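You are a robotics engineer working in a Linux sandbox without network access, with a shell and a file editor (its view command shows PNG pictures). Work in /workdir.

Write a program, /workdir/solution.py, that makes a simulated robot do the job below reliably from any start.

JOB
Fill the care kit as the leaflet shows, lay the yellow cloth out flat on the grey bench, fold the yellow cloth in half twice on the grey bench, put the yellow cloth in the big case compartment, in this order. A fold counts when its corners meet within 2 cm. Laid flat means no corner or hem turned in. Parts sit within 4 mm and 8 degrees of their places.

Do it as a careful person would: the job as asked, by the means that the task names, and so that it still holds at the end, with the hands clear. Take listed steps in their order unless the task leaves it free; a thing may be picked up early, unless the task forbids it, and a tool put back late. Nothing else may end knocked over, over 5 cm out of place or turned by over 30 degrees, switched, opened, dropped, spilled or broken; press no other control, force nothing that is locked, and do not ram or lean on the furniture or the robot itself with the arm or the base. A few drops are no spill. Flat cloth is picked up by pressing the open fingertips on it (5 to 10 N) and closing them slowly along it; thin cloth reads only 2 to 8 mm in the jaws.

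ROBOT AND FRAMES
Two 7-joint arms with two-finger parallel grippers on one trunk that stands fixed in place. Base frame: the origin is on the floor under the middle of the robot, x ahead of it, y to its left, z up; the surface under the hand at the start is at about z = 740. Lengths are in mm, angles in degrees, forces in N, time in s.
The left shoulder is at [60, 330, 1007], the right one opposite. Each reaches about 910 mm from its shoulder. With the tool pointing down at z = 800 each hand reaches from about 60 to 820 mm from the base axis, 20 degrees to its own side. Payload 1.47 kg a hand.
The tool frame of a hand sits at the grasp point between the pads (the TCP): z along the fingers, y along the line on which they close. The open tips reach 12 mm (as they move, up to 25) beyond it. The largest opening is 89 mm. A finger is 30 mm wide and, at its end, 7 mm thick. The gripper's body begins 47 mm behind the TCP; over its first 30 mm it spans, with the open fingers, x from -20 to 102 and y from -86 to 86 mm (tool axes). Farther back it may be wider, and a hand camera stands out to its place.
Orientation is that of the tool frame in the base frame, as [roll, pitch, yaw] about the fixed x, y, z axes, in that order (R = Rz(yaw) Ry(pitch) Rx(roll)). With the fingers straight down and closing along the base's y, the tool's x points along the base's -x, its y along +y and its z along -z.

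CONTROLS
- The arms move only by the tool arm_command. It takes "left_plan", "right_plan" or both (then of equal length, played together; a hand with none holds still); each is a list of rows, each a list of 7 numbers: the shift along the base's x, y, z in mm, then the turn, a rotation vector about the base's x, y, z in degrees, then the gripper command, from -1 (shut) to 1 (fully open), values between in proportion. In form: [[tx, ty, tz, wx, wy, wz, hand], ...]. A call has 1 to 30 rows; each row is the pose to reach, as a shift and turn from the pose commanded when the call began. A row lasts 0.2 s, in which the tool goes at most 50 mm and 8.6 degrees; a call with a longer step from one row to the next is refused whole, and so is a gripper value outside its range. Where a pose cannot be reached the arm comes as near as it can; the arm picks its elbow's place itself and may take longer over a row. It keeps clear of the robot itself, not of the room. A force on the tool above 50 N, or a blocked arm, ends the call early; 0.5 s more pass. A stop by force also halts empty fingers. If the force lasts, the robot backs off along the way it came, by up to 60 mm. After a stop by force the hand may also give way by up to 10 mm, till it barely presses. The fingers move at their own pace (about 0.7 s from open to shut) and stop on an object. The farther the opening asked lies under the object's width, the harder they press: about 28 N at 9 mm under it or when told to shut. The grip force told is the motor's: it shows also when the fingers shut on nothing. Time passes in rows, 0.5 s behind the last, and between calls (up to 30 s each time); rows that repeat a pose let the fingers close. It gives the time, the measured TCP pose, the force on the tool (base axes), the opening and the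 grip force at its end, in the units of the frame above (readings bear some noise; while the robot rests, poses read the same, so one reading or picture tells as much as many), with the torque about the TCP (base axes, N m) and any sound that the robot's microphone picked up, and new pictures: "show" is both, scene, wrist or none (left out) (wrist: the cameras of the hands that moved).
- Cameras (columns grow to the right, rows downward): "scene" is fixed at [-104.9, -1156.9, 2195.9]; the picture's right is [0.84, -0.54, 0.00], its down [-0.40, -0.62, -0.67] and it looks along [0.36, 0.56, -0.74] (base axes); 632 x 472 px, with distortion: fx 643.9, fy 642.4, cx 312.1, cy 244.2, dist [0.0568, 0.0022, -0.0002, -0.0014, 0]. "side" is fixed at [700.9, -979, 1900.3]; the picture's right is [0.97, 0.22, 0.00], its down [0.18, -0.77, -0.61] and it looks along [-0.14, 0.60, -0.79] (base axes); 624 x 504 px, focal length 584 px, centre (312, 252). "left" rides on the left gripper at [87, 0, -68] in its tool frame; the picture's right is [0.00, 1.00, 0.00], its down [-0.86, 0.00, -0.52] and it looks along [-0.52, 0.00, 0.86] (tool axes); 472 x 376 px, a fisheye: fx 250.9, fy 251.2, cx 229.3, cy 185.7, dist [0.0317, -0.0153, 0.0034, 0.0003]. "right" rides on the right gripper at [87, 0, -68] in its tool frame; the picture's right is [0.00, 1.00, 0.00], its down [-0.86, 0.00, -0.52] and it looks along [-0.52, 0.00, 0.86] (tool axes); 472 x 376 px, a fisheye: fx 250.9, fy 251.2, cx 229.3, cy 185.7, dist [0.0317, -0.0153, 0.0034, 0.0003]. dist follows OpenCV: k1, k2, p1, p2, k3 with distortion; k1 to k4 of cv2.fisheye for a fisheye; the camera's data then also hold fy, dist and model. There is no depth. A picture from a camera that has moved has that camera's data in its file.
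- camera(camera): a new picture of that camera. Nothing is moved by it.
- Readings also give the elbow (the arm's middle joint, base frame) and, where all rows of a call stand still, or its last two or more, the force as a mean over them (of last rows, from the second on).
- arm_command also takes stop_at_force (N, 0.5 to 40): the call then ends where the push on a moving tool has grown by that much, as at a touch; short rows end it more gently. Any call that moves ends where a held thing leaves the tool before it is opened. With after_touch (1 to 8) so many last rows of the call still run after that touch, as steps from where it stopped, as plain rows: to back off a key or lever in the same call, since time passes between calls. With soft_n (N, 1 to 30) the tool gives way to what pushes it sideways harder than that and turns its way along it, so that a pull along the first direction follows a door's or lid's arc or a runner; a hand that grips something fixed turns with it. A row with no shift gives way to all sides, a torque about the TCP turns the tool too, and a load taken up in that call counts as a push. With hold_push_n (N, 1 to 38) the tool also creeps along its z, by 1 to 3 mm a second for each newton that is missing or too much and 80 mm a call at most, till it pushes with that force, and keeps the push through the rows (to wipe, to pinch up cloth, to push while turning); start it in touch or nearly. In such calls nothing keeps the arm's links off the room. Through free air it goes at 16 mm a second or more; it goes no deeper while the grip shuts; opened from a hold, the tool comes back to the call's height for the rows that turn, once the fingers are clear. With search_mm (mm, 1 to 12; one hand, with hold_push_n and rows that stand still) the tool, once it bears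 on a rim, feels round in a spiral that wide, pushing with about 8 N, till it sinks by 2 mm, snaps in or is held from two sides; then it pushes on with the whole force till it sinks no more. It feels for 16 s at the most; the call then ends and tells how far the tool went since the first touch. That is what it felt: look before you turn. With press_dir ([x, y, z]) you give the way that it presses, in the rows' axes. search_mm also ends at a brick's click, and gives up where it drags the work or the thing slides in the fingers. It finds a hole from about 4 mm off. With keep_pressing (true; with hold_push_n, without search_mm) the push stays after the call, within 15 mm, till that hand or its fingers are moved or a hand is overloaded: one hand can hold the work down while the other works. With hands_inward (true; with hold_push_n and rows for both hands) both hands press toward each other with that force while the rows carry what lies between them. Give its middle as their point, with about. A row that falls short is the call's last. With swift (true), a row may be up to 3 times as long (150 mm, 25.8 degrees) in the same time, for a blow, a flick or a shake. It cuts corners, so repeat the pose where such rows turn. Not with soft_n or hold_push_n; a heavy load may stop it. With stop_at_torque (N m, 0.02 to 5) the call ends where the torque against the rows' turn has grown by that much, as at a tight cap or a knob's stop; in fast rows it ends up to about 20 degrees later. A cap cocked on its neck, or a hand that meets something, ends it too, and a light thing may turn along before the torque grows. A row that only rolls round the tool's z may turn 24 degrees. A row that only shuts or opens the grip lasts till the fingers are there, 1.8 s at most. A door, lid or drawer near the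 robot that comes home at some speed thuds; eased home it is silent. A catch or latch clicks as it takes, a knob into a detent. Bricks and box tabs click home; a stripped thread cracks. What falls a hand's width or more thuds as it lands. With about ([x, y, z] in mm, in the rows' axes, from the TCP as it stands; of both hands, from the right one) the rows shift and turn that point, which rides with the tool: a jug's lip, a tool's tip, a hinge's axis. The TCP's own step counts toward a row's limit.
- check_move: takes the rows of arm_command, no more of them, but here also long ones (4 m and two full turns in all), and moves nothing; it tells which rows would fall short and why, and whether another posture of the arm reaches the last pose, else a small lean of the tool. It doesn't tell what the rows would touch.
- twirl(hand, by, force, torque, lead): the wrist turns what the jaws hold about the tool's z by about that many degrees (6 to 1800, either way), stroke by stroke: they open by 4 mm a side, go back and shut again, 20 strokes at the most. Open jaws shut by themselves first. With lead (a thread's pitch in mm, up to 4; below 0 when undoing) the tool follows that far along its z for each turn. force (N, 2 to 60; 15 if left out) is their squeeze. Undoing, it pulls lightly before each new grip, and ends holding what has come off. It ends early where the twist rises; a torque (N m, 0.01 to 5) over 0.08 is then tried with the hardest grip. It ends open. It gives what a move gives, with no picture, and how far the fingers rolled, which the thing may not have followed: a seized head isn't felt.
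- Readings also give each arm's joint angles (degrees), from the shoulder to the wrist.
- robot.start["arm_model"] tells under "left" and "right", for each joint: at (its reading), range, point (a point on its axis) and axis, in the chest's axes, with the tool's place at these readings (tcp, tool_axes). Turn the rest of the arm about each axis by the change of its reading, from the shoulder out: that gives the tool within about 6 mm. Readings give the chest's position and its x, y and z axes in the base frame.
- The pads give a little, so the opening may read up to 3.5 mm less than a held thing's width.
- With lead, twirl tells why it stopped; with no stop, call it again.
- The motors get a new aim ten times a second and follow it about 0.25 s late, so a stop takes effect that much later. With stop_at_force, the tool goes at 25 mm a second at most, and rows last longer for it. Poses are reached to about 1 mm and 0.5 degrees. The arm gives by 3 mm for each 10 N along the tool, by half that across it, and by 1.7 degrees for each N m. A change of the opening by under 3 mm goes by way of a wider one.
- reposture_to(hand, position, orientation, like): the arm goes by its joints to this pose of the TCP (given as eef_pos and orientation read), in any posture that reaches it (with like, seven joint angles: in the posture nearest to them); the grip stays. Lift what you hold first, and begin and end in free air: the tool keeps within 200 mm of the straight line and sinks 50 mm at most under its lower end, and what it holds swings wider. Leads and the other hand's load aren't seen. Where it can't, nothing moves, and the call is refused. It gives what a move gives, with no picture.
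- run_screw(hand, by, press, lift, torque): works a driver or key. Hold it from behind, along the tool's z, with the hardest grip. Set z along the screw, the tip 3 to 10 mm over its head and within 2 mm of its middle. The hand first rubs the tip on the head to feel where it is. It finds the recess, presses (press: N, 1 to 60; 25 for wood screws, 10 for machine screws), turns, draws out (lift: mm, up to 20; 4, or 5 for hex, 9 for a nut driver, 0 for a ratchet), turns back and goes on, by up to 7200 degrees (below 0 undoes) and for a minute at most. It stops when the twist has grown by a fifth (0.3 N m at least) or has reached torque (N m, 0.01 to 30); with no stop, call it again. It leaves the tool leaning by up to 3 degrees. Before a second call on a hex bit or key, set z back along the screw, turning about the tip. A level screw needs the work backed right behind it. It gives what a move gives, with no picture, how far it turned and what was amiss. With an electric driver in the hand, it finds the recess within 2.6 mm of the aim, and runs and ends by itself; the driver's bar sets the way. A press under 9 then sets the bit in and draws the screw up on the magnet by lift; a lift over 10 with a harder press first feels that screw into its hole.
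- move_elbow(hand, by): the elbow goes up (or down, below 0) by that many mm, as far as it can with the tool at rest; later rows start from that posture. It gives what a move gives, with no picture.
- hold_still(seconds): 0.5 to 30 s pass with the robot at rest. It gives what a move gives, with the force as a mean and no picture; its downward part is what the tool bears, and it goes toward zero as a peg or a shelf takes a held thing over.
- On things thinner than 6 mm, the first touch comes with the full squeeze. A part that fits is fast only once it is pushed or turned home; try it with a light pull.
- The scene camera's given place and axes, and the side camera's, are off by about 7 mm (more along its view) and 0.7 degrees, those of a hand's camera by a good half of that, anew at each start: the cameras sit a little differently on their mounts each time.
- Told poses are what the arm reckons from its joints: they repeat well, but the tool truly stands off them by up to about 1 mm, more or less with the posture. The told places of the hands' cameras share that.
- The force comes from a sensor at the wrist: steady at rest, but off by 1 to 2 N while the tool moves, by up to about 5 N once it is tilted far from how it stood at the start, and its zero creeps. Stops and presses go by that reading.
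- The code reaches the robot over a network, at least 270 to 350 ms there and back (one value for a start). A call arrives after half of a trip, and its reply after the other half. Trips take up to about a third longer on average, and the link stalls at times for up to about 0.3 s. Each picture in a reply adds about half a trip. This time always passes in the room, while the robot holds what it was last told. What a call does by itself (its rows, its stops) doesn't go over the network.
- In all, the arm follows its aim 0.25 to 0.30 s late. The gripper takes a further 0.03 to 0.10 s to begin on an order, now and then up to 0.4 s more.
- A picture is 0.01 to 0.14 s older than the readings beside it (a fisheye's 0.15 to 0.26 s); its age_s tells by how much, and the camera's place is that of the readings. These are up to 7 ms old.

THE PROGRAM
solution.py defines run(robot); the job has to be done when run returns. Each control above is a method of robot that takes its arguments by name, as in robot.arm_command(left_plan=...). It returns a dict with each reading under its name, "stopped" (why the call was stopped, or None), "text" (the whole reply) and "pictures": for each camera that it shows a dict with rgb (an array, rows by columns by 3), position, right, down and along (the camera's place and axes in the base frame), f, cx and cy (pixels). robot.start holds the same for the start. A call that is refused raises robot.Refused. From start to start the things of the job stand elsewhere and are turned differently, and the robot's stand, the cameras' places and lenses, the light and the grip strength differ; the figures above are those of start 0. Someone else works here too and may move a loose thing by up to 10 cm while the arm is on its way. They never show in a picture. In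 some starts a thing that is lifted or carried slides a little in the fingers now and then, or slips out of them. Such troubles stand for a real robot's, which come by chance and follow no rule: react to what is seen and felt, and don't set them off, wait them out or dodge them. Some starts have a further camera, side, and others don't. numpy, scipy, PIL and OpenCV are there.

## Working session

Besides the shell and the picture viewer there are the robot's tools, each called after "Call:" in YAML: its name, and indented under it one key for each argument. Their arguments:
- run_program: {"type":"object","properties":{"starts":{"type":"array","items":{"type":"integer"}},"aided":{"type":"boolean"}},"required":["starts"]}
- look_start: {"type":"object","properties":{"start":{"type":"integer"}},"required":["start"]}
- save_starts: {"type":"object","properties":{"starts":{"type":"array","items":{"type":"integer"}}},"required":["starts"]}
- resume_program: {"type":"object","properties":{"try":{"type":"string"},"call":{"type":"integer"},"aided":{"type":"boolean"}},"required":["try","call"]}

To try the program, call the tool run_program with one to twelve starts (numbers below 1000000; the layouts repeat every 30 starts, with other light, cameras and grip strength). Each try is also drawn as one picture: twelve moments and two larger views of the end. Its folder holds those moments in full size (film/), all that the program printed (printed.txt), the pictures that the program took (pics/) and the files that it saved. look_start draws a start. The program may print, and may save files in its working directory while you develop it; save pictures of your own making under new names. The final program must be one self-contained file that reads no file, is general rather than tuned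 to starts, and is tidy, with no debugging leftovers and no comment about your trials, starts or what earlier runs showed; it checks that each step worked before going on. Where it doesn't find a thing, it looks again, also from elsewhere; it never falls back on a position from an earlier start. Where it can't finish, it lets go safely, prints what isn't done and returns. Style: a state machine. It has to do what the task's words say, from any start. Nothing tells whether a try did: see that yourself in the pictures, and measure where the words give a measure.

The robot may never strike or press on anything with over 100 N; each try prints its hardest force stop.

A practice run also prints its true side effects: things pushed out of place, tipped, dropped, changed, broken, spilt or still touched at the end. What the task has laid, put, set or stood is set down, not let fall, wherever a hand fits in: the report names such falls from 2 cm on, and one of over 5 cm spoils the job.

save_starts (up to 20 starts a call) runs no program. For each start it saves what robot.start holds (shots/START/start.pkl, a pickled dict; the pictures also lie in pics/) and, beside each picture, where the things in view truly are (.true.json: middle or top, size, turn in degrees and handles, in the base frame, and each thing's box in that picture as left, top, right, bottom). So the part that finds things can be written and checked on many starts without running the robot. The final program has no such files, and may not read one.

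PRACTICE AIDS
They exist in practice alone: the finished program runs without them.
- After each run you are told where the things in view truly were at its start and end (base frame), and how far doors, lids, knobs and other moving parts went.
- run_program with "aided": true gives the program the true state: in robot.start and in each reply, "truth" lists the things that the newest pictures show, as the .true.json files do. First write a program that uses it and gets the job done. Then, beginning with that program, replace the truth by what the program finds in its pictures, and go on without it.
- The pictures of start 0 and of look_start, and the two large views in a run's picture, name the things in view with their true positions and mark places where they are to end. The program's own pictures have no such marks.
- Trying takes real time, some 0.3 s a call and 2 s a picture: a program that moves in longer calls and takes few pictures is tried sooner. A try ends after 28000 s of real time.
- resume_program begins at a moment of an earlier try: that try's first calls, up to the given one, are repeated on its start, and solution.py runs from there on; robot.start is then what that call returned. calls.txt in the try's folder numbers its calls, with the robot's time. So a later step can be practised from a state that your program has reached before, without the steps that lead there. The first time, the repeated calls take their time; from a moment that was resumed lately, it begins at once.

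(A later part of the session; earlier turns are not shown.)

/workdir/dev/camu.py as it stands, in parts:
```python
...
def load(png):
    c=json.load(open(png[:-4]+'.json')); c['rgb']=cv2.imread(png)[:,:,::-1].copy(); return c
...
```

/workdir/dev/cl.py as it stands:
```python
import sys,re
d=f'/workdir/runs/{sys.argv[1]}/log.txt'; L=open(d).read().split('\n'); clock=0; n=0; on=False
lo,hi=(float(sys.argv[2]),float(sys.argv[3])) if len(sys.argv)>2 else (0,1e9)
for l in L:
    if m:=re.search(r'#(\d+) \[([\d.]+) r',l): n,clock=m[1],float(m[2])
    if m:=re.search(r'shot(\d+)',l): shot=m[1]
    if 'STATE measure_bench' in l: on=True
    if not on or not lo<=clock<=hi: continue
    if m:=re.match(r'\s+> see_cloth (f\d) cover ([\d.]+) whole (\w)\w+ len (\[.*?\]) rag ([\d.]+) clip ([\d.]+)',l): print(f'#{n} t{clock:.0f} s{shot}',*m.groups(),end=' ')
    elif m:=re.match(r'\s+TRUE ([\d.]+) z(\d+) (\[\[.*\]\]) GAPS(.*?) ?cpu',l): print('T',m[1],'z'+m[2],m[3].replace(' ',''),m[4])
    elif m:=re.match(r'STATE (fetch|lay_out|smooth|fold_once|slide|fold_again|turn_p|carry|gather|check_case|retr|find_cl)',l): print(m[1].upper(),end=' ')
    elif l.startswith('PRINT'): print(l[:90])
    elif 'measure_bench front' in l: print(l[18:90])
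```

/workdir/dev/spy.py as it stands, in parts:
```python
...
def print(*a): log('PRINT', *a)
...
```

View /workdir/v/a.png

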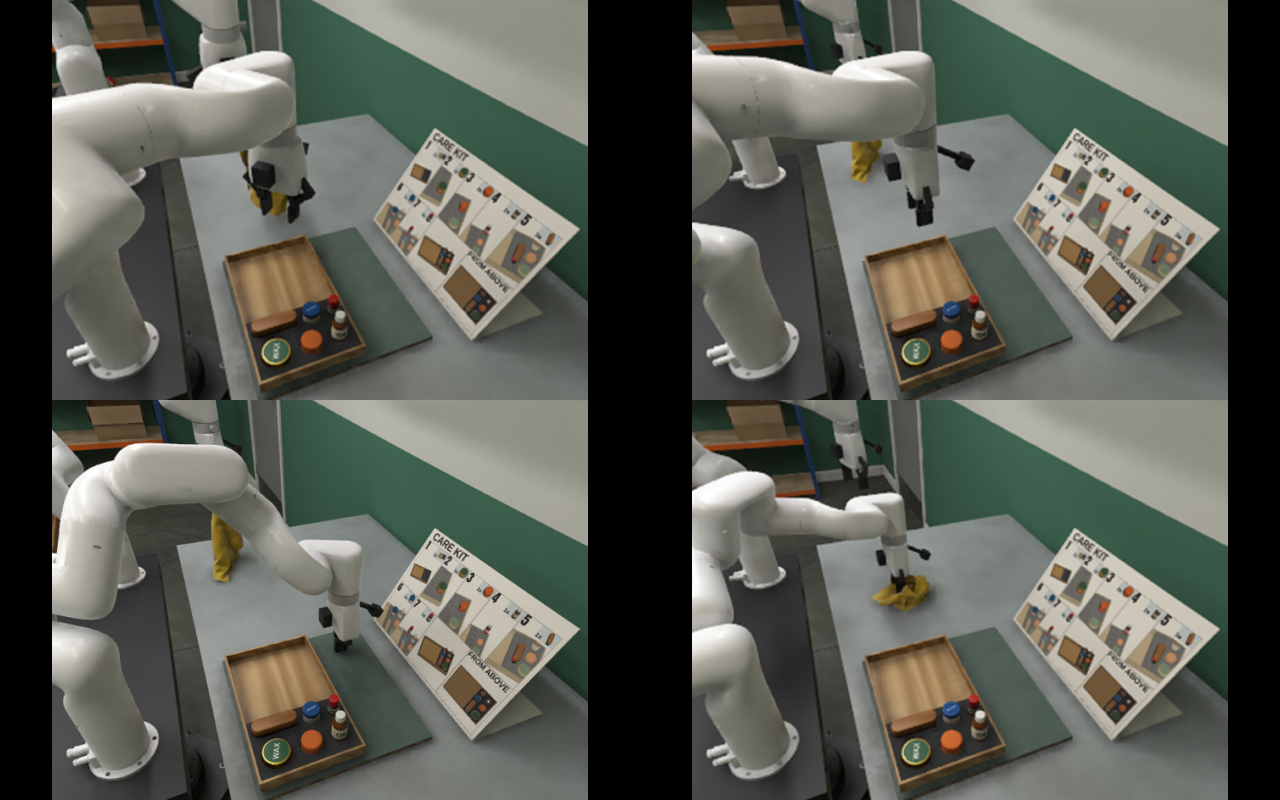

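```bash
cd /workdir; ls runs | sed 's/_start.*//' | uniq -c | tail -14; for r in runs/04[4-8]*; do n=$(basename $r); python3 dev/cl.py $n | grep -E " f[12] " | sed "s/^/$n /" | sed 's/\[\[.*\]\]//' | cut -c1-150; done
```

```text
     12 035
     12 036
      1 037
      1 038
      1 039
      1 040
      1 041
      1 042
      1 043
     12 044
     12 045
     12 046
     12 047
     12 048
045_start3 FOLD_ONCE #116 t290 s32 f1 0.49 T [310, 154, 312, 154] 2.9 3.1 T 0.52 z748   03:4 12:1
045_start3 SLIDE #126 t310 s35 f1 0.46 T [152, 286, 153, 297] 4.8 2.1 T 0.48 z744   03:4 12:2
046_start21 FOLD_ONCE #181 t443 s42 f1 0.48 T [153, 309, 152, 311] 3.9 3.7 T 0.52 z746   03:1 12:3
046_start21 SLIDE #191 t464 s45 f1 0.47 T [152, 304, 153, 297] 4.7 4.2 T 0.51 z745   03:0 12:2
046_start21 SLIDE FOLD_AGAIN #203 t498 s47 f2 0.24 T [148, 150, 157, 159] 7.8 8.9 T 0.26 z768   03:1 12:13 01:15 23:28 02:27 13:15
046_start21 TURN_P #214 t524 s50 f2 0.24 T [157, 164, 152, 148] 8.2 10.2 T 0.26 z758   03:1 12:15 01:13 23:26 02:26 13:13
046_start25 FOLD_ONCE #85 t222 s24 f1 0.49 T [314, 155, 307, 153] 5.5 4.6 T 0.51 z747   03:8 12:6
046_start25 SLIDE #95 t242 s27 f1 0.48 T [153, 304, 152, 306] 6.4 3.2 T 0.5 z745   03:7 12:8
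046_start25 SLIDE FOLD_AGAIN #107 t276 s29 f2 0.24 T [156, 148, 154, 158] 8.7 9.7 T 0.26 z761   03:7 12:11 01:27 23:23 02:18 13:32
046_start25 TURN_P #118 t301 s32 f2 0.24 T [158, 158, 151, 155] 8.3 9.3 T 0.25 z757   03:7 12:12 01:27 23:21 02:16 13:31
046_start8 FOLD_ONCE #202 t482 s44 f1 0.48 T [311, 155, 308, 151] 9.5 8.4 T 0.49 z760   01:47 23:9
046_start8 SLIDE #212 t503 s47 f1 0.48 T [155, 314, 150, 308] 7.2 4.5 T 0.5 z752   01:58 23:9
046_start8 SLIDE #222 t519 s50 f1 0.47 T [154, 303, 152, 297] 7.8 5.1 T 0.5 z753   23:9
046_start8 SLIDE FOLD_AGAIN #234 t553 s52 f2 0.24 T [149, 153, 156, 156] 5.3 4.6 T 0.26 z768   03:10 12:50 01:56 23:8 02:17 13:55
046_start8 TURN_P #245 t578 s55 f2 0.25 T [156, 161, 154, 150] 5.8 5.8 T 0.25 z758   03:11 12:50 01:56 23:6 02:16 13:55
047_start0 FOLD_ONCE #178 t438 s52 f1 0.49 T [313, 156, 310, 152] 3.2 2.5 T 0.52 z747   03:3 12:3
047_start0 SLIDE #188 t460 s55 f1 0.47 T [153, 301, 154, 303] 5.0 3.0 T 0.5 z747   03:3 12:2
047_start0 FIND_CL #202 t492 s59 f1 0.47 T [154, 294, 154, 298] 4.5 3.3 T 0.49 z747   03:3 12:3
047_start0 #206 t496 s61 f1 0.47 T [153, 297, 153, 299] 4.4 2.1 T 0.49 z747   03:3 12:3
047_start1 FOLD_ONCE #173 t419 s50 f1 0.49 T [314, 154, 307, 155] 4.0 5.1 T 0.5 z750   03:4 12:5
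047_start1 SLIDE #183 t440 s53 f1 0.48 T [151, 306, 155, 308] 3.8 3.8 T 0.51 z747   03:4 12:4
047_start1 SLIDE FOLD_AGAIN #195 t474 s55 f2 0.24 T [152, 150, 159, 152] 4.5 4.6 T 0.26 z761   03:3 12:8 01:4 23:11 02:9 13:4
047_start1 TURN_P #206 t499 s58 f2 0.24 T [159, 153, 158, 150] 7.7 3.8 T 0.26 z758   03:5 12:11 01:3 23:15 02:11 13:8
047_start11 FOLD_ONCE #149 t343 s48 f1 0.48 T [153, 310, 154, 313] 3.8 3.3 T 0.5 z752   01:6 23:3
047_start11 SLIDE #159 t364 s51 f1 0.47 T [151, 299, 154, 308] 6.7 5.4 T 0.5 z749   01:4 23:4
047_start11 SLIDE FOLD_AGAIN #171 t398 s53 f2 0.25 T [154, 161, 152, 155] 6.5 7.3 T 0.27 z762   03:7 12:24 01:16 23:4 02:9 13:20
047_start11 TURN_P #182 t423 s56 f2 0.24 T [154, 152, 165, 152] 7.9 5.0 T 0.26 z756   03:8 12:25 01:16 23:6 02:12 13:20
047_start11 FIND_CL #198 t461 s60 f2 0.25 T [156, 152, 165, 154] 8.7 7.3 T 0.26 z756   03:8 12:25 01:16 23:7 02:12 13:20
047_start11 #202 t466 s62 f2 0.24 T [154, 151, 165, 153] 8.8 5.7 T 0.26 z756   03:8 12:25 01:16 23:7 02:12 13:20
047_start11 FIND_CL #218 t504 s66 f2 0.25 T [156, 152, 165, 154] 8.8 7.2 T 0.26 z756   03:8 12:25 01:16 23:7 02:12 13:21
047_start11 #222 t509 s68 f2 0.24 T [154, 151, 165, 152] 8.9 5.8 T 0.26 z756   03:8 12:25 01:16 23:7 02:12 13:21
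047_start15 FOLD_ONCE #153 t354 s48 f1 0.49 T [314, 154, 312, 153] 3.1 2.2 T 0.49 z746   03:3 12:4
047_start15 SLIDE #163 t375 s51 f1 0.47 T [305, 153, 299, 154] 5.3 2.4 T 0.49 z746   03:3 12:5
047_start15 FIND_CL #177 t405 s55 f1 0.47 T [302, 154, 293, 154] 4.2 2.9 T 0.49 z746   03:3 12:5
047_start15 #181 t410 s57 f1 0.47 T [304, 152, 296, 155] 4.9 2.9 T 0.49 z746   03:3 12:5
047_start15 SLIDE FOLD_AGAIN #193 t445 s59 f2 0.24 T [150, 153, 158, 153] 3.4 2.4 T 0.26 z763   03:3 12:5 01:7 23:6 02:8 13:7
047_start15 TURN_P #204 t471 s62 f2 0.24 T [157, 156, 154, 148] 5.4 2.7 T 0.26 z753   03:6 12:5 01:8 23:9 02:10 13:9
047_start2 FOLD_ONCE #152 t350 s48 f1 0.49 T [154, 310, 154, 316] 3.4 3.0 T 0.5 z746   03:6 12:4
047_start2 SLIDE #162 t370 s51 f1 0.47 T [303, 153, 296, 154] 5.1 2.8 T 0.49 z746   03:5 12:8
047_start2 FIND_CL #176 t401 s55 f1 0.47 T [301, 154, 289, 154] 8.2 3.0 T 0.49 z746   03:5 12:8
047_start2 #180 t406 s57 f1 0.47 T [153, 292, 154, 302] 6.5 2.7 T 0.49 z746   03:5 12:8
047_start2 FIND_CL #194 t436 s61 f1 0.47 T [299, 154, 290, 154] 6.9 3.0 T 0.49 z746   03:5 12:7
047_start2 #198 t440 s63 f1 0.47 T [301, 153, 293, 154] 5.0 3.3 T 0.49 z746   03:5 12:7
047_start2 FIND_CL #212 t470 s67 f1 0.47 T [299, 154, 289, 154] 7.2 2.6 T 0.49 z746   03:5 12:7
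047_start2 #216 t475 s69 f1 0.47 T [153, 293, 154, 300] 5.5 3.0 T 0.49 z746   03:5 12:7
047_start2 FIND_CL #230 t504 s73 f1 0.47 T [299, 154, 290, 154] 6.8 2.8 T 0.49 z746   03:5 12:7
047_start2 #234 t509 s75 f1 0.47 T [153, 293, 154, 301] 5.8 2.8 T 0.49 z746   03:5 12:7
047_start21 FOLD_ONCE #165 t398 s52 f1 0.48 T [314, 152, 308, 154] 9.5 10.8 T 0.51 z755   01:6 23:2
047_start21 SLIDE #175 t418 s55 f1 0.47 T [150, 299, 155, 309] 9.3 11.6 T 0.52 z756   01:4 23:6
047_start21 SLIDE FOLD_AGAIN #187 t452 s57 f2 0.24 T [159, 149, 155, 155] 8.4 11.0 T 0.27 z760   03:11 12:9 01:4 23:4 02:12 13:8
047_start21 TURN_P #198 t478 s60 f2 0.24 T [155, 154, 157, 146] 11.2 7.6 T 0.26 z752   03:12 12:12 01:4 23:3 02:14 13:11
047_start21 TURN_P #208 t495 s63 f2 0.23 T [155, 145, 157, 146] 10.9 7.8 T 0.25 z752   03:15 12:17 01:3 23:5 02:18 13:15
047_start25 FOLD_ONCE #209 t476 s64 f1 0.49 T [316, 155, 306, 153] 4.6 3.4 T 0.5 z749   03:8 12:6
047_start25 SLIDE #219 t497 s67 f1 0.47 T [303, 151, 305, 154] 4.6 2.2 T 0.5 z745   03:6 12:12
047_start3 FOLD_ONCE #175 t393 s54 f1 0.49 T [316, 154, 312, 154] 3.3 3.7 T 0.52 z747   03:5 12:4
047_start3 SLIDE #185 t414 s57 f1 0.46 T [304, 153, 288, 154] 5.7 4.3 T 0.49 z747   03:5 12:15
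047_start3 SLIDE FOLD_AGAIN #197 t450 s59 f2 0.25 T [156, 152, 158, 155] 4.8 3.8 T 0.27 z762   03:5 12:11 01:4 23:12 02:14 13:5
047_start3 TURN_P #208 t476 s62 f2 0.24 T [157, 158, 160, 147] 8.1 4.6 T 0.26 z755   03:6 12:12 01:9 23:15 02:15 13:12
047_start4 FOLD_ONCE #180 t416 s56 f1 0.48 T [315, 155, 304, 152] 6.5 6.7 T 0.49 z752   03:5 12:22
047_start4 SLIDE #190 t436 s59 f1 0.48 T [154, 309, 154, 309] 6.1 4.0 T 0.51 z752   03:5 12:22
047_start4 SLIDE FOLD_AGAIN #202 t470 s61 f2 0.24 T [159, 151, 157, 152] 7.8 7.1 T 0.27 z766   03:4 12:19 01:19 23:1 02:3 13:19
047_start4 TURN_P #213 t495 s64 f2 0.23 T [157, 152, 156, 146] 11.7 8.0 T 0.26 z755   03:3 12:20 01:20 23:1 02:3 13:20
047_start7 FOLD_ONCE #178 t420 s54 f1 0.47 T [149, 305, 155, 313] 6.9 6.9 T 0.5 z756   01:2 23:3
047_start7 SLIDE #188 t440 s57 f1 0.47 T [147, 305, 154, 311] 6.1 6.0 T 0.49 z755   01:3 23:3
047_start7 FIND_CL #202 t471 s61 f1 0.47 T [148, 306, 155, 311] 6.6 6.3 T 0.49 z755   01:3 23:3
047_start7 #206 t476 s63 f1 0.47 T [147, 305, 154, 311] 6.0 5.7 T 0.49 z755   01:3 23:3
047_start7 SLIDE FOLD_AGAIN #218 t510 s65 f2 0.25 T [159, 153, 157, 154] 10.2 10.5 T 0.27 z763   03:16 12:17 01:2 23:2 02:14 13:18
047_start8 FOLD_ONCE #193 t451 s56 f1 0.48 T [312, 155, 307, 151] 4.3 4.1 T 0.49 z749   03:1 12:4
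047_start8 SLIDE #203 t471 s59 f1 0.48 T [152, 311, 152, 305] 3.5 3.5 T 0.51 z748   03:1 12:10
047_start8 FIND_CL #217 t502 s63 f1 0.48 T [153, 310, 153, 303] 3.6 3.3 T 0.51 z748   03:1 12:10
047_start8 #221 t507 s65 f1 0.48 T [152, 310, 152, 304] 3.5 3.7 T 0.51 z748   03:1 12:10
047_start9 FOLD_ONCE #180 t430 s56 f1 0.48 T [310, 154, 309, 153] 4.6 5.0 T 0.52 z756   01:4 23:12
047_start9 SLIDE #190 t450 s59 f1 0.48 T [315, 152, 304, 154] 5.5 5.4 T 0.52 z748   01:3 23:8
047_start9 FIND_CL #204 t480 s63 f1 0.48 T [316, 154, 301, 153] 5.7 5.9 T 0.52 z748   01:3 23:8
047_start9 #208 t485 s65 f1 0.48 T [315, 153, 303, 153] 5.2 4.9 T 0.52 z748   01:3 23:8
047_start9 FIND_CL #222 t514 s69 f1 0.48 T [317, 154, 302, 153] 5.9 5.9 T 0.52 z748   01:3 23:8
047_start9 #226 t519 s71 f1 0.48 T [315, 153, 303, 153] 4.9 5.2 T 0.52 z748   01:3 23:8
048_start32 FOLD_ONCE #217 t481 s59 f1 0.49 T [310, 155, 310, 155] 7.5 9.4 T 0.5 z758   03:7 12:29
048_start32 SLIDE #227 t502 s62 f1 0.46 T [152, 291, 154, 300] 8.1 8.0 T 0.48 z760   03:5 12:30
048_start32 SLIDE FOLD_AGAIN #239 t536 s64 f2 0.24 T [153, 152, 157, 153] 3.2 3.1 T 0.27 z759   03:6 12:7 01:7 23:3 02:7 13:8
048_start32 TURN_P #250 t561 s67 f2 0.23 T [155, 149, 158, 149] 10.5 8.7 T 0.26 z754   03:6 12:8 01:7 23:9 02:11 13:7
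048_start32 FIND_CL #268 t607 s70 f2 0.13 F [96, 145, 99, 53] 9.9 5.8 T 0.16 z801   03:17 12:6 01:10 23:31 02:15 13:25
048_start32 FIND_CL #272 t612 s72 f2 0.12 F [94, 142, 95, 56] 10.5 6.5 T 0.16 z801   03:17 12:6 01:10 23:31 02:15 13:25
048_start32 FIND_CL #276 t617 s74 f2 0.12 F [93, 143, 95, 48] 8.8 3.2 T 0.16 z801   03:17 12:6 01:10 23:31 02:15 13:25
048_start32 FIND_CL #280 t622 s76 f2 0.12 F [96, 148, 101, 51] 10.3 4.1 T 0.16 z801   03:17 12:6 01:10 23:31 02:15 13:25
048_start32 FIND_CL #284 t628 s78 f2 0.12 F [105, 152, 99, 49] 11.2 3.2 T 0.16 z801   03:17 12:6 01:10 23:31 02:15 13:25
048_start32 FIND_CL #288 t633 s80 f2 0.12 F [96, 143, 97, 52] 8.9 3.9 T 0.16 z801   03:17 12:6 01:10 23:31 02:15 13:25
048_start32 FIND_CL #292 t638 s82 f2 0.13 F [99, 148, 105, 53] 11.7 7.8 T 0.16 z801   03:17 12:6 01:10 23:31 02:15 13:25
048_start32 FIND_CL #296 t643 s84 f2 0.12 F [94, 143, 94, 48] 9.1 3.2 T 0.16 z801   03:17 12:6 01:10 23:31 02:15 13:25
048_start32 FIND_CL #300 t648 s86 f2 0.12 F [102, 145, 95, 49] 9.4 4.1 T 0.16 z801   03:17 12:6 01:10 23:31 02:15 13:25
048_start32 FIND_CL #304 t653 s88 f2 0.12 F [101, 144, 93, 50] 8.4 4.0 T 0.16 z801   03:17 12:6 01:10 23:31 02:15 13:25
048_start32 FIND_CL #308 t659 s90 f2 0.12 F [102, 145, 97, 48] 7.7 2.7 T 0.16 z801   03:17 12:6 01:10 23:31 02:15 13:25
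048_start32 FIND_CL #312 t664 s92 f2 0.13 F [97, 142, 96, 57] 10.2 5.9 T 0.16 z801   03:17 12:6 01:10 23:31 02:15 13:25
048_start32 FIND_CL #316 t669 s94 f2 0.12 F [141, 94, 48, 88] 10.4 2.7 T 0.16 z801   03:17 12:6 01:10 23:31 02:15 13:25
048_start32 FIND_CL #320 t674 s96 f2 0.12 F [89, 161, 99, 115] 41.2 53.1 T 0.16 z801   03:17 12:6 01:10 23:31 02:15 13:25
048_start32 FIND_CL #324 t679 s98 f2 0.12 F [99, 144, 97, 49] 8.1 4.1 T 0.16 z801   03:17 12:6 01:10 23:31 02:15 13:25
048_start32 FIND_CL #328 t685 s100 f2 0.13 F [99, 149, 107, 53] 12.5 8.7 T 0.16 z801   03:17 12:6 01:10 23:31 02:15 13:25
048_start32 FIND_CL #332 t690 s102 f2 0.12 F [89, 138, 89, 49] 9.0 2.6 T 0.16 z801   03:17 12:6 01:10 23:31 02:15 13:25
048_start32 FIND_CL #336 t695 s104 f2 0.12 F [98, 144, 94, 51] 8.7 2.8 T 0.16 z801   03:17 12:6 01:10 23:31 02:15 13:25
048_start32 FIND_CL #340 t701 s106 f2 0.11 F [94, 143, 92, 50] 9.8 4.3 T 0.16 z801   03:17 12:6 01:10 23:31 02:15 13:25
048_start32 FIND_CL #344 t706 s108 f2 0.11 F [142, 174, 119, 40] 10.4 10.5 T 0.16 z801   03:17 12:6 01:10 23:31 02:15 13:25
048_start32 FIND_CL #348 t711 s110 f2 0.12 F [93, 145, 99, 47] 9.2 3.7 T 0.16 z801   03:17 12:6 01:10 23:31 02:15 13:25
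048_start32 FIND_CL #352 t716 s112 f2 0.12 F [147, 101, 44, 91] 11.0 3.8 T 0.16 z801   03:17 12:6 01:10 23:31 02:15 13:25
048_start32 FIND_CL #356 t722 s114 f2 0.11 F [89, 165, 101, 116] 40.5 53.7 T 0.16 z801   03:17 12:6 01:10 23:31 02:15 13:25
048_start32 FIND_CL #360 t727 s116 f2 0.12 F [95, 143, 98, 53] 9.7 5.8 T 0.16 z801   03:17 12:6 01:10 23:31 02:15 13:25
048_start32 FIND_CL #364 t732 s118 f2 0.11 F [94, 140, 93, 51] 8.6 3.4 T 0.16 z801   03:17 12:6 01:10 23:31 02:15 13:25
048_start32 FIND_CL #368 t737 s120 f2 0.13 F [98, 144, 96, 54] 8.2 4.6 T 0.16 z801   03:17 12:6 01:10 23:31 02:15 13:25
048_start32 FIND_CL #372 t742 s122 f2 0.11 F [128, 165, 115, 54] 7.9 7.1 T 0.16 z801   03:17 12:6 01:10 23:31 02:15 13:25
048_start32 FIND_CL #376 t748 s124 f2 0.13 F [97, 148, 100, 49] 8.1 5.0 T 0.16 z801   03:17 12:6 01:10 23:31 02:15 13:25
048_start32 FIND_CL #380 t753 s126 f2 0.13 F [147, 101, 48, 98] 9.9 4.6 T 0.16 z801   03:17 12:6 01:10 23:31 02:15 13:25
048_start32 FIND_CL #384 t758 s128 f2 0.12 F [94, 145, 99, 46] 8.1 4.3 T 0.16 z801   03:17 12:6 01:10 23:31 02:15 13:25
048_start32 FIND_CL #388 t763 s130 f2 0.13 F [96, 143, 97, 51] 8.2 4.6 T 0.16 z801   03:17 12:6 01:10 23:31 02:15 13:25
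048_start32 FIND_CL #392 t768 s132 f2 0.11 F [139, 91, 47, 89] 12.2 4.9 T 0.16 z801   03:17 12:6 01:10 23:31 02:15 13:25
048_start32 FIND_CL #396 t774 s134 f2 0.11 F [145, 96, 47, 91] 9.5 3.5 T 0.16 z801   03:17 12:6 01:10 23:31 02:15 13:25
048_start32 FIND_CL #400 t779 s136 f2 0.13 F [97, 148, 101, 47] 8.9 5.2 T 0.16 z801   03:17 12:6 01:10 23:31 02:15 13:25
048_start33 FOLD_ONCE #253 t584 s63 f1 0.49 T [312, 154, 309, 153] 4.0 4.1 T 0.53 z763   03:9 12:23
048_start33 SLIDE #263 t606 s66 f1 0.47 T [152, 287, 155, 309] 6.7 2.9 T 0.49 z747   03:10 12:12
048_start33 SLIDE FOLD_AGAIN #275 t640 s68 f2 0.24 T [162, 151, 158, 150] 7.9 8.9 T 0.26 z761   03:7 12:33 01:22 23:28 02:21 13:21
048_start33 TURN_P #286 t666 s71 f2 0.22 T [156, 162, 160, 128] 14.4 13.8 T 0.25 z761   03:9 12:31 01:21 23:30 02:21 13:19
048_start33 TURN_P #296 t684 s74 f2 0.23 T [156, 154, 160, 138] 9.4 11.2 T 0.25 z761   03:9 12:31 01:14 23:35 02:26 13:14
048_start35 FOLD_ONCE #189 t455 s48 f1 0.48 T [153, 311, 152, 311] 3.8 2.8 T 0.5 z753   01:5 23:6
048_start35 SLIDE #199 t477 s51 f1 0.45 T [152, 292, 152, 294] 6.0 3.4 T 0.48 z751   01:4 23:6
048_start35 SLIDE FOLD_AGAIN #211 t516 s53 f2 0.27 T [147, 165, 160, 184] 16.1 18.2 T 0.29 z777   12:18 23:6 13:15
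048_start35 FOLD_ONCE #373 t951 s78 f1 0.49 T [311, 154, 310, 154] 4.6 5.0 T 0.51 z749   01:3 23:1
048_start35 SLIDE #383 t973 s81 f1 0.45 T [153, 292, 154, 286] 5.7 3.2 T 0.48 z748   01:3 23:2
048_start35 SLIDE FOLD_AGAIN #395 t1008 s83 f2 0.24 T [151, 153, 156, 152] 3.9 2.3 T 0.25 z762   03:5 12:5 01:3 23:5 02:3 13:8
048_start35 TURN_P #406 t1036 s86 f2 0.22 T [155, 144, 153, 144] 9.8 5.9 T 0.25 z752   03:8 12:5 01:3 23:7 02:3 13:11
048_start38 FOLD_ONCE #190 t453 s49 f1 0.49 T [311, 154, 312, 155] 4.3 2.8 T 0.51 z746   03:4 12:5
048_start38 SLIDE #200 t475 s52 f1 0.45 T [289, 152, 285, 154] 5.9 1.0 T 0.47 z744   03:4 12:8
048_start38 SLIDE FOLD_AGAIN #212 t510 s54 f2 0.28 T [148, 180, 158, 184] 11.7 9.7 T 0.29 z774   03:3 23:11 02:12
048_start38 FOLD_ONCE #318 t821 s69 f1 0.49 T [312, 153, 308, 154] 3.8 3.2 T 0.49 z750   03:4 12:8
048_start38 SLIDE #328 t843 s72 f1 0.46 T [152, 295, 154, 297] 7.4 5.9 T 0.48 z750   03:5 12:8
048_start38 SLIDE FOLD_AGAIN #340 t877 s74 f2 0.29 T [148, 181, 157, 184] 3.1 3.3 T 0.3 z752   03:7 12:2
048_start40 FOLD_ONCE #294 t664 s75 f1 0.49 T [315, 155, 306, 153] 8.4 10.5 T 0.49 z755   01:6 23:6
048_start40 SLIDE #304 t686 s78 f1 0.47 T [298, 154, 298, 152] 8.2 8.9 T 0.48 z752   01:5 23:7
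048_start40 SLIDE FOLD_AGAIN #316 t719 s80 f2 0.25 T [154, 155, 157, 157] 7.2 8.0 T 0.26 z760   03:17 12:4 01:5 23:15 02:7 13:14
048_start40 TURN_P #327 t745 s83 f2 0.23 T [155, 153, 156, 143] 12.3 8.5 T 0.25 z752   03:25 12:5 01:10 23:16 02:14 13:17
048_start40 TURN_P #337 t762 s86 f2 0.23 T [155, 147, 155, 143] 11.1 8.1 T 0.25 z752   03:35 12:7 01:10 23:24 02:16 13:26
048_start40 FIND_CL #363 t828 s93 f2 0.16 T [114, 177, 96, 142] 10.0 13.0 T 0.17 z774   03:32 12:8 01:30 23:21 02:37 13:21
048_start40 #367 t834 s95 f2 0.16 T [114, 175, 95, 142] 10.4 14.0 T 0.17 z774   03:32 12:8 01:30 23:21 02:37 13:21
048_start43 FOLD_ONCE #236 t575 s56 f1 0.49 T [316, 154, 306, 153] 4.4 5.0 T 0.51 z749   03:6 12:9
048_start43 SLIDE #246 t596 s59 f1 0.46 T [152, 299, 153, 302] 7.3 5.9 T 0.49 z747   03:9 12:8
048_start43 SLIDE FOLD_AGAIN #258 t634 s61 f2 0.24 T [154, 155, 158, 151] 12.5 14.9 T 0.26 z769   03:13 12:8 01:12 23:12 02:7 13:15
048_start43 TURN_P #269 t661 s64 f2 0.25 T [156, 154, 159, 156] 13.8 14.0 T 0.26 z765   03:13 12:7 01:17 23:18 02:17 13:18
048_start44 FOLD_ONCE #203 t491 s52 f1 0.49 T [154, 310, 156, 311] 3.2 3.8 T 0.52 z748   03:5 12:6
048_start44 SLIDE #213 t513 s55 f1 0.48 T [152, 301, 156, 307] 6.7 3.4 T 0.49 z748   03:21 12:7
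048_start44 SLIDE FOLD_AGAIN #225 t547 s57 f2 0.24 T [153, 152, 156, 152] 2.9 2.8 T 0.26 z758   03:11 12:5 01:10 23:5 02:8 13:5
048_start44 TURN_P #236 t574 s60 f2 0.23 T [156, 147, 155, 146] 4.6 2.1 T 0.24 z752   03:20 12:6 01:23 23:3 02:19 13:5
048_start47 FOLD_ONCE #201 t461 s52 f1 0.49 T [154, 311, 155, 313] 3.3 3.0 T 0.53 z749   03:8 12:7
048_start47 SLIDE #211 t483 s55 f1 0.45 T [152, 285, 154, 291] 5.4 1.5 T 0.48 z748   03:7 12:6
048_start47 SLIDE FOLD_AGAIN #223 t518 s57 f2 0.28 T [151, 172, 157, 186] 10.6 10.1 T 0.29 z757   03:3 12:16 23:52 02:50
```

```bash
cd /workdir; cat dev/t14.py dev/t15.py; python3 - <<'E'
import pickle
S=pickle.load(open('runs/048_start48/shots.pkl','rb'))
print([t for t in S[-1]['truth'] if t['name']=='yellow cloth'])
E
python3 dev/cl.py 048_start48 | cut -c1-200;  python3 dev/cl.py 048_start36 | cut -c1-200; cat runs/048_start48/printed.txt | tail
```

```text
exec(open('/workdir/dev/steps.py').read().split("if __name__")[0])
ims=[]
for a in sys.argv[1:]:
    run,ns=a.split(':'); R=steps(run)
    for n in map(int,ns.split(',')):
        r=R[n]; c=np.array(r['truth']['own_corners'],float)
        ims.append(pic(r,190,240))
        for k in range(4):
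            v=r['views'][int(c[k,0]<c[:,0].mean())^int(r['views'][0].pose().place[0]<r['views'][1].pose().place[0])]
            m=c[k,:2]+10*unit(c[:,:2].mean(0)-c[k,:2]); g=np.mgrid[-40:40:240j,-40:40:240j]
            im=np.clip(sample(v.rgb,v.project(np.stack([m[0]-g[0],m[1]-g[1],0*g[0]+742],-1)))*1.0,0,255).astype(np.uint8)[:,:,::-1].copy()
            p=v.on_level(v.project(c[k]),742); cv2.circle(im,(int((40-(p[1]-m[1]))*3),int((40-(p[0]-m[0]))*3)),3,(0,0,255),-1)
            cv2.putText(im,f'c{k} z{c[k,2]:.0f}',(3,12),0,0.45,(255,255,255),1); ims.append(im)
grid(ims,5)
import re,glob,sys,numpy as np
for d in sorted(glob.glob('runs/04[5-8]_start*')):
    L=open(d+'/log.txt').read().split('\n'); out=[]; last=None; act=''
    for i,l in enumerate(L):
        if m:=re.match(r'STATE (fetch|lay_out|smooth|fold_once|fold_again)',l): act=m[1][0].upper() if m[1][:2]!='fo' else '|'
        if l.startswith('VAR') and act=='L' and 'FLAT' not in l and 'forced' not in l: act+='('+l.split()[1]+')'
        if m:=re.search(r"> pinch (\[.*\])",l):
            if last is not None and act[:1] in 'LF':
                for h,p,w in eval(m[1]):
                    dd=np.linalg.norm(last[:,:2]-p,axis=1); act+=''.join(str(k) for k in range(4) if dd[k]<55)
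        if m:=re.search(r'> see_cloth (f\d) cover ([\d.]+).*clip ([\d.]+) quad (\[\[.*?\]\])',l):
            t=re.search(r'(\[\[.*\]\])',L[i+1])
            if not t: continue
            last=np.array(eval(t[1]),float); q=np.array(eval(m[4]),float)
            if m[1]=='f0' and float(m[2])>0.9:
                s=[]
                for k in (1,3):
                    j=np.argmin(np.linalg.norm(q-last[k,:2],axis=1)); inw=(q.mean(0)-q[j]); inw/=np.linalg.norm(inw)
                    s.append(f'{(last[k,:2]-q[j])@inw:.0f}'+(f'^{last[k,2]-741:.0f}' if last[k,2]>742 else ''))
                out.append(f'{act} [{",".join(s)}]')
            elif act: out.append(act)
            act=''
    print(d[5:].replace('_start','/'),' '.join(out))
[{'name': 'yellow cloth', 'centre': [530.0, 185.0, 741.0], 'corners': [[356.0, 47.0, 741.0], [658.0, 12.0, 741.0], [670.0, 308.0, 741.0], [400.0, 358.0, 741.0]], 'top_z': 749.0, 'own_corners': [[400.0, 358.0, 741.0], [650.0, 280.0, 741.0], [658.0, 12.0, 741.0], [356.0, 47.0, 741.0]], 'lies_open': 0.95}]
 front 238.0 brink 594.2 zone [484. 169.] case [ 392.5 -250.8  782. ] mo
FIND_CL #197 t432 s63 f0 0.22 T [135, 271, 118, 262] 60.8 85.7 T 0.23 z800 [[379,286,741],[464,339,741],[580,461,741],[465,305,760]]  13:38
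LAY_OUT #214 t486 s65 f0 0.33 T [91, 242, 242, 269] 57.2 21.9 T 0.36 z785 [[377,42,741],[458,69,741],[376,333,741],[544,165,742]]  
LAY_OUT #232 t534 s67 f0 0.63 T [328, 200, 293, 301] 81.1 122.0 T 0.64 z774 [[515,76,741],[403,155,740],[367,300,741],[660,242,741]]  
LAY_OUT #249 t582 s69 f0 0.52 T [166, 272, 209, 279] 12.7 10.3 T 0.53 z771 [[597,198,741],[402,109,741],[300,235,744],[575,292,741]]  
LAY_OUT #266 t631 s71 f0 0.67 T [302, 285, 303, 196] 51.3 81.6 T 0.68 z767 [[512,87,741],[381,107,741],[343,272,742],[647,266,741]]  
LAY_OUT #283 t681 s73 f0 0.94 T [307, 313, 306, 300] 26.4 37.3 T 0.95 z756 [[628,324,741],[581,63,741],[314,11,741],[314,319,741]]  
SMOOTH #293 t708 s75 f0 0.95 T [306, 313, 306, 304] 26.6 37.8 T 0.96 z747 [[647,310,741],[616,44,741],[351,-11,741],[340,303,741]]  
SMOOTH #303 t732 s77 f0 0.95 T [305, 309, 304, 308] 25.0 35.5 T 0.97 z748 [[661,278,741],[601,13,741],[337,-14,741],[355,300,741]]  
LAY_OUT #320 t784 s79 f0 0.95 T [310, 309, 305, 304] 26.4 37.5 T 0.97 z750 [[333,329,741],[594,263,741],[624,-4,741],[312,17,741]]  
SMOOTH #330 t808 s81 f0 0.92 T [304, 306, 299, 300] 24.9 36.5 T 0.93 z749 [[350,352,741],[606,317,741],[653,55,741],[346,43,741]]  
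SMOOTH #340 t831 s83 f0 0.92 T [300, 310, 298, 302] 26.0 38.3 T 0.93 z752 [[369,369,741],[621,325,741],[657,57,741],[353,60,741]]  
LAY_OUT #357 t876 s85 f0 0.95 T [308, 307, 302, 308] 25.6 36.8 T 0.96 z750 [[339,330,741],[600,279,741],[634,13,741],[323,20,741]]  
SMOOTH #367 t900 s87 f0 0.93 T [305, 302, 308, 298] 24.8 34.9 T 0.94 z749 [[336,334,741],[597,304,741],[647,36,741],[341,26,741]]  
SMOOTH #377 t923 s89 f0 0.91 T [297, 300, 296, 306] 24.3 35.4 T 0.93 z750 [[399,347,741],[648,281,741],[666,22,741],[364,39,741]]  
LAY_OUT #394 t969 s91 f0 0.94 T [302, 303, 302, 311] 23.4 33.4 T 0.95 z748 [[336,330,741],[601,283,741],[639,20,741],[331,19,741]]  
SMOOTH #404 t994 s93 f0 0.94 T [301, 302, 308, 305] 23.8 34.5 T 0.96 z747 [[356,339,741],[618,289,741],[647,23,741],[342,30,741]]  
SMOOTH #414 t1021 s95 f0 0.93 T [303, 305, 305, 298] 24.8 34.9 T 0.94 z749 [[355,339,741],[611,297,741],[653,26,741],[347,29,741]]  
SMOOTH #424 t1047 s97 f0 0.93 T [302, 300, 301, 311] 23.0 32.8 T 0.95 z749 [[400,358,741],[650,280,741],[658,12,741],[356,47,741]]  
SMOOTH PRINT CRASH Traceback (most recent call last):
 front 190.0 brink 494.5 zone [466.  68.] case [ 344.2 -351.5  782. ] mo
FIND_CL #116 t242 s37 f0 0.23 T [160, 307, 116, 246] 68.5 113.8 T 0.24 z800 [[339,258,741],[446,262,741],[582,348,741],[474,198,741]]  
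LAY_OUT #133 t289 s39 f0 0.37 T [274, 209, 278, 144] 44.8 60.0 T 0.39 z783 [[324,-68,741],[520,5,742],[312,205,741],[488,120,757]]  
LAY_OUT #151 t341 s41 f0 0.37 T [250, 267, 93, 284] 35.1 38.1 T 0.4 z775 [[397,-60,741],[629,-56,744],[592,214,745],[578,78,744]]  
LAY_OUT #169 t397 s43 f0 0.62 T [307, 175, 327, 238] 34.8 11.4 T 0.64 z763 [[301,170,741],[309,-46,743],[621,-75,741],[542,5,758]]  
LAY_OUT #187 t449 s45 f0 0.96 T [308, 309, 303, 305] 9.8 11.5 T 0.98 z751 [[606,233,741],[297,226,743],[297,-86,741],[605,-79,741]]  
SMOOTH #197 t474 s47 f0 0.97 T [310, 304, 306, 311] 8.4 10.1 T 0.99 z748 [[616,225,741],[308,224,743],[305,-89,741],[615,-89,741]]  
LAY_OUT #214 t517 s49 f0 0.95 T [291, 309, 310, 311] 11.5 9.7 T 0.96 z757 [[620,226,741],[310,230,744],[307,-84,741],[577,-70,741]]  
SMOOTH #224 t543 s51 f0 0.96 T [311, 299, 304, 309] 9.0 8.8 T 0.98 z757 [[657,207,741],[347,204,743],[358,-110,741],[642,-96,740]]  
SMOOTH #234 t566 s53 f0 0.95 T [303, 307, 303, 298] 9.5 9.8 T 0.97 z754 [[648,222,741],[346,205,742],[344,-103,741],[646,-90,741]]  
SMOOTH #244 t596 s55 f0 0.97 T [304, 309, 310, 304] 7.5 8.8 T 0.98 z749 [[640,212,741],[334,212,742],[335,-99,741],[644,-102,741]]  
SMOOTH #254 t619 s57 f0 0.95 T [300, 311, 309, 295] 7.0 6.7 T 0.96 z754 [[632,228,741],[332,213,742],[331,-97,741],[640,-82,741]]  
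LAY_OUT #271 t663 s59 f0 0.97 T [309, 294, 311, 311] 15.0 8.2 T 0.98 z753 [[612,237,741],[299,224,743],[311,-82,741],[620,-76,741]]  
SMOOTH #281 t687 s61 f0 0.97 T [306, 308, 310, 305] 7.6 8.5 T 0.99 z751 [[612,241,741],[301,228,742],[308,-81,741],[616,-71,741]]  
SMOOTH #291 t715 s63 f0 0.98 T [309, 311, 311, 307] 9.3 10.5 T 1.0 z750 [[623,228,741],[313,222,743],[319,-91,741],[627,-85,741]]  
LAY_OUT #308 t758 s65 f0 0.98 T [311, 311, 309, 306] 11.8 15.0 T 0.99 z748 [[621,227,741],[311,219,743],[320,-94,743],[616,-70,741]]  
SMOOTH #318 t780 s67 f0 0.98 T [310, 308, 311, 308] 11.9 15.7 T 0.99 z749 [[621,229,741],[311,219,743],[321,-94,742],[613,-70,741]]  
LAY_OUT #335 t822 s69 f0 0.97 T [301, 312, 305, 310] 12.4 16.1 T 1.0 z752 [[625,224,741],[314,227,743],[311,-82,741],[607,-72,741]]  
SMOOTH #345 t848 s71 f0 0.98 T [310, 312, 307, 309] 13.2 17.3 T 1.0 z748 [[634,217,741],[323,227,744],[313,-83,741],[610,-80,741]]  
LAY_OUT #362 t897 s73 f0 0.98 T [311, 311, 309, 307] 10.9 13.7 T 1.0 z747 [[631,227,741],[319,224,744],[322,-89,741],[622,-70,741]]  
SMOOTH #372 t924 s75 f0 0.98 T [306, 312, 309, 310] 12.2 15.9 T 1.0 z748 [[636,219,741],[326,223,744],[320,-88,741],[615,-81,741]]  
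LAY_OUT #389 t969 s77 f0 0.98 T [312, 306, 311, 307] 8.1 11.1 T 0.98 z752 [[608,235,741],[296,229,742],[303,-85,741],[606,-71,741]]  
SMOOTH #399 t995 s79 f0 0.98 T [312, 309, 310, 308] 8.3 11.3 T 1.0 z752 [[614,231,741],[302,227,743],[306,-87,741],[606,-71,741]]  
LAY_OUT #416 t1041 s81 f0 0.98 T [312, 311, 309, 307] 10.5 13.9 T 1.0 z748 [[619,229,741],[308,219,743],[322,-95,742],[621,-69,741]]  
SMOOTH PRINT CRASH Traceback (most recent call last):
```

```bash
cd /workdir; export OMP_NUM_THREADS=1; python3 dev/t15.py | tail -40; python3 dev/t14.py 048_start48:4,5,7,11 048_start36:4,14
```

```text
045/3 F3 L23 S [-3^2,3] S [-3^2,4] S [-3^2,3] S [-2^2,2] | L L L F L F
045/5 F2 L0 L L02 L2 F13 L013 L132 S [1,18] S [1,19] S [-0,19] S [-1,18] S [-1,19] S [-1,19]
045/6 L20 L21 L30 S S S S S S L30 S L21 S S
045/8 F3 L23 S S [-2,12] S [-1,17] S [-1,16] S [-2,11] S [-3,13] L10 S S S S S S L10 [1^16,-3] S [-0^12,-1]
046/0 F3 L23 L10 S S L21 S S L30 S [5,18] S [5,17] S [4,22] S [4,22]
046/10 F0 L20 F13 L213 L213 L130 L130 L F3 L21 L30 S
046/13 L203 L30 L201 L01 S S [4,-1] S S [4,0] L32 [1,9] S S [1,10] L01 S S
046/14 F13 L02 L12 L03 S S L01 S S L32 S S L01 S
046/18 F0 L20 F0 L130 L130 L130 S [4,-1^4] S [0,-4^2] S [2,-4^3] L21 L30 S L
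046/2 F13 L23 S [-1,-1^2] S L10 S S L23 [10^3,-2] S [6^2,-1^7] S L03 S S L03 S
046/21 L20 L130 S S L23 [-4,1^3] S [-4,-1^3] S [-4,1^3] S [-4,-2] S [-3,1^2] | |
046/25 F3 L23 [-1,-3] | |
046/3 F3 L03 S S S S L12 [-7,13^19] L10 S S L23 S S [1,3^4] S [-1,1^3] S [-1,3^5] L10
046/5 F L02 L013 L23 S S L10 S S L23 S S L23 S
046/6 L20 L30 S L23 S L23 L L L23 L23 L03
046/8 F3 L L03 S L12 [11,6^15] S S L03 [30,-4^2] S [30,-5^2] S [26,-11] S [33,-1^2] | |
047/0 F3 L23 L10 L23 [-3,3] L10 S S [-6,-4] S [-4,0] | |
047/1 L F3 L23 L10 [-8,1] L23 S L10 [-5,1] | |
047/11 F3 L03 L12 L03 [-1,-3] L12 [-1,-3] | |
047/15 F3 L23 L10 [-3,1] L23 [-2,-1] L10 [-4,-1^2] | | |
047/2 F13 L23 [-3,-0] L10 L23 L10 [-5,-1^3] | | | | |
047/21 L20 L213 L30 [-1^2,-6] L21 S L30 [0^5,-6] | |
047/25 F3 L23 L10 L23 L10 L23 S L10 [-3,-2^4] |
047/3 F3 L03 L23 [-3^4,1] L10 [-6^3,0] L23 L10 [-6^2,1] | |
047/4 L20 L10 [19,1] L23 [18,-2] L23 [18,-2] L23 S [19,-6] S [11,-5^2] | |
047/7 F1 L21 L30 [-3,-2] L21 [7,-3] S [-1,-2] S [1,0] S [1,0] S [1,1] | | |
047/8 F F0 L20 L213 L130 L130 S [0^2,-2^2] S [-3^2,-8^3] S [-3^2,-1^2] | |
047/9 L201 L130 L21 L30 L21 [-6,-0] S [-2,-2] S [-1,1] | | |
048/32 F13 L23 [-1,-5] S [-0,-3] | |
048/33 F3 L03 L23 [19^30,1] S [1^15,3] S [-1^15,2] | |
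048/35 F L013 L12 [-3,0] S [0,-0] | | L0 L0 L30 S S [38,15] S [21,19] S [18,22] L21 L30 [-1,0] S [-2,-2] S [-2,1] | |
048/36 L20 L21 L01 L12 [-8^2,9] S [-3^2,7] L03 [-4^3,29] S [-2^2,19] S [-7,7] S [-6,6] S [-11,4] L12 [-4^2,5] S [-8,5] S [-5^2,8] L03 [-5^2,25] S [-5^2,25] L12 [-6^2,25] S [-5^3,26] L03 [-5^3,22] S [-3^3,23] L12 [-6,16] S [-6^2,18] L03 [-6^2,21]
048/38 F F3 L23 [-1,-7] S [-1,0] | | L1 L01 L32 L32 L01 [0^2,-4] | |
048/40 F0 L20 L130 F L130 S S [2,-3^4] S [1,-4^4] S [2,1^6] | | F F F F F F
048/43 L203 F0 L30 L32 [1,-4] S [1,-6] | |
048/44 F13 L0 L01 [-3^2,-1^9] S [1,-2^7] S [1,-1^7] | |
048/47 F13 L23 [-1^4,-7] S [0^4,1] | | L L032 L32 L1 L21 [-5^8,24] S [-3^9,22] S [-3^9,24] L30 [-1^8,19] S [-2^8,21] L21 [-3^5,21] S [-3^5,21] L30 [-3^5,18] S [-4^6,18]
048/48 L20 L31 L21 L3 L32 [69,-7] S [67,-3] S [67,-2] L03 [65,-2] S [64,0] S [66,-0] L03 [64,1] S [59,-1] S [65,0] L03 [61,0] S [62,0] S [60,0] S [60,1]
048/53 
048/58 L20 F F13 L03 L L03 S
```

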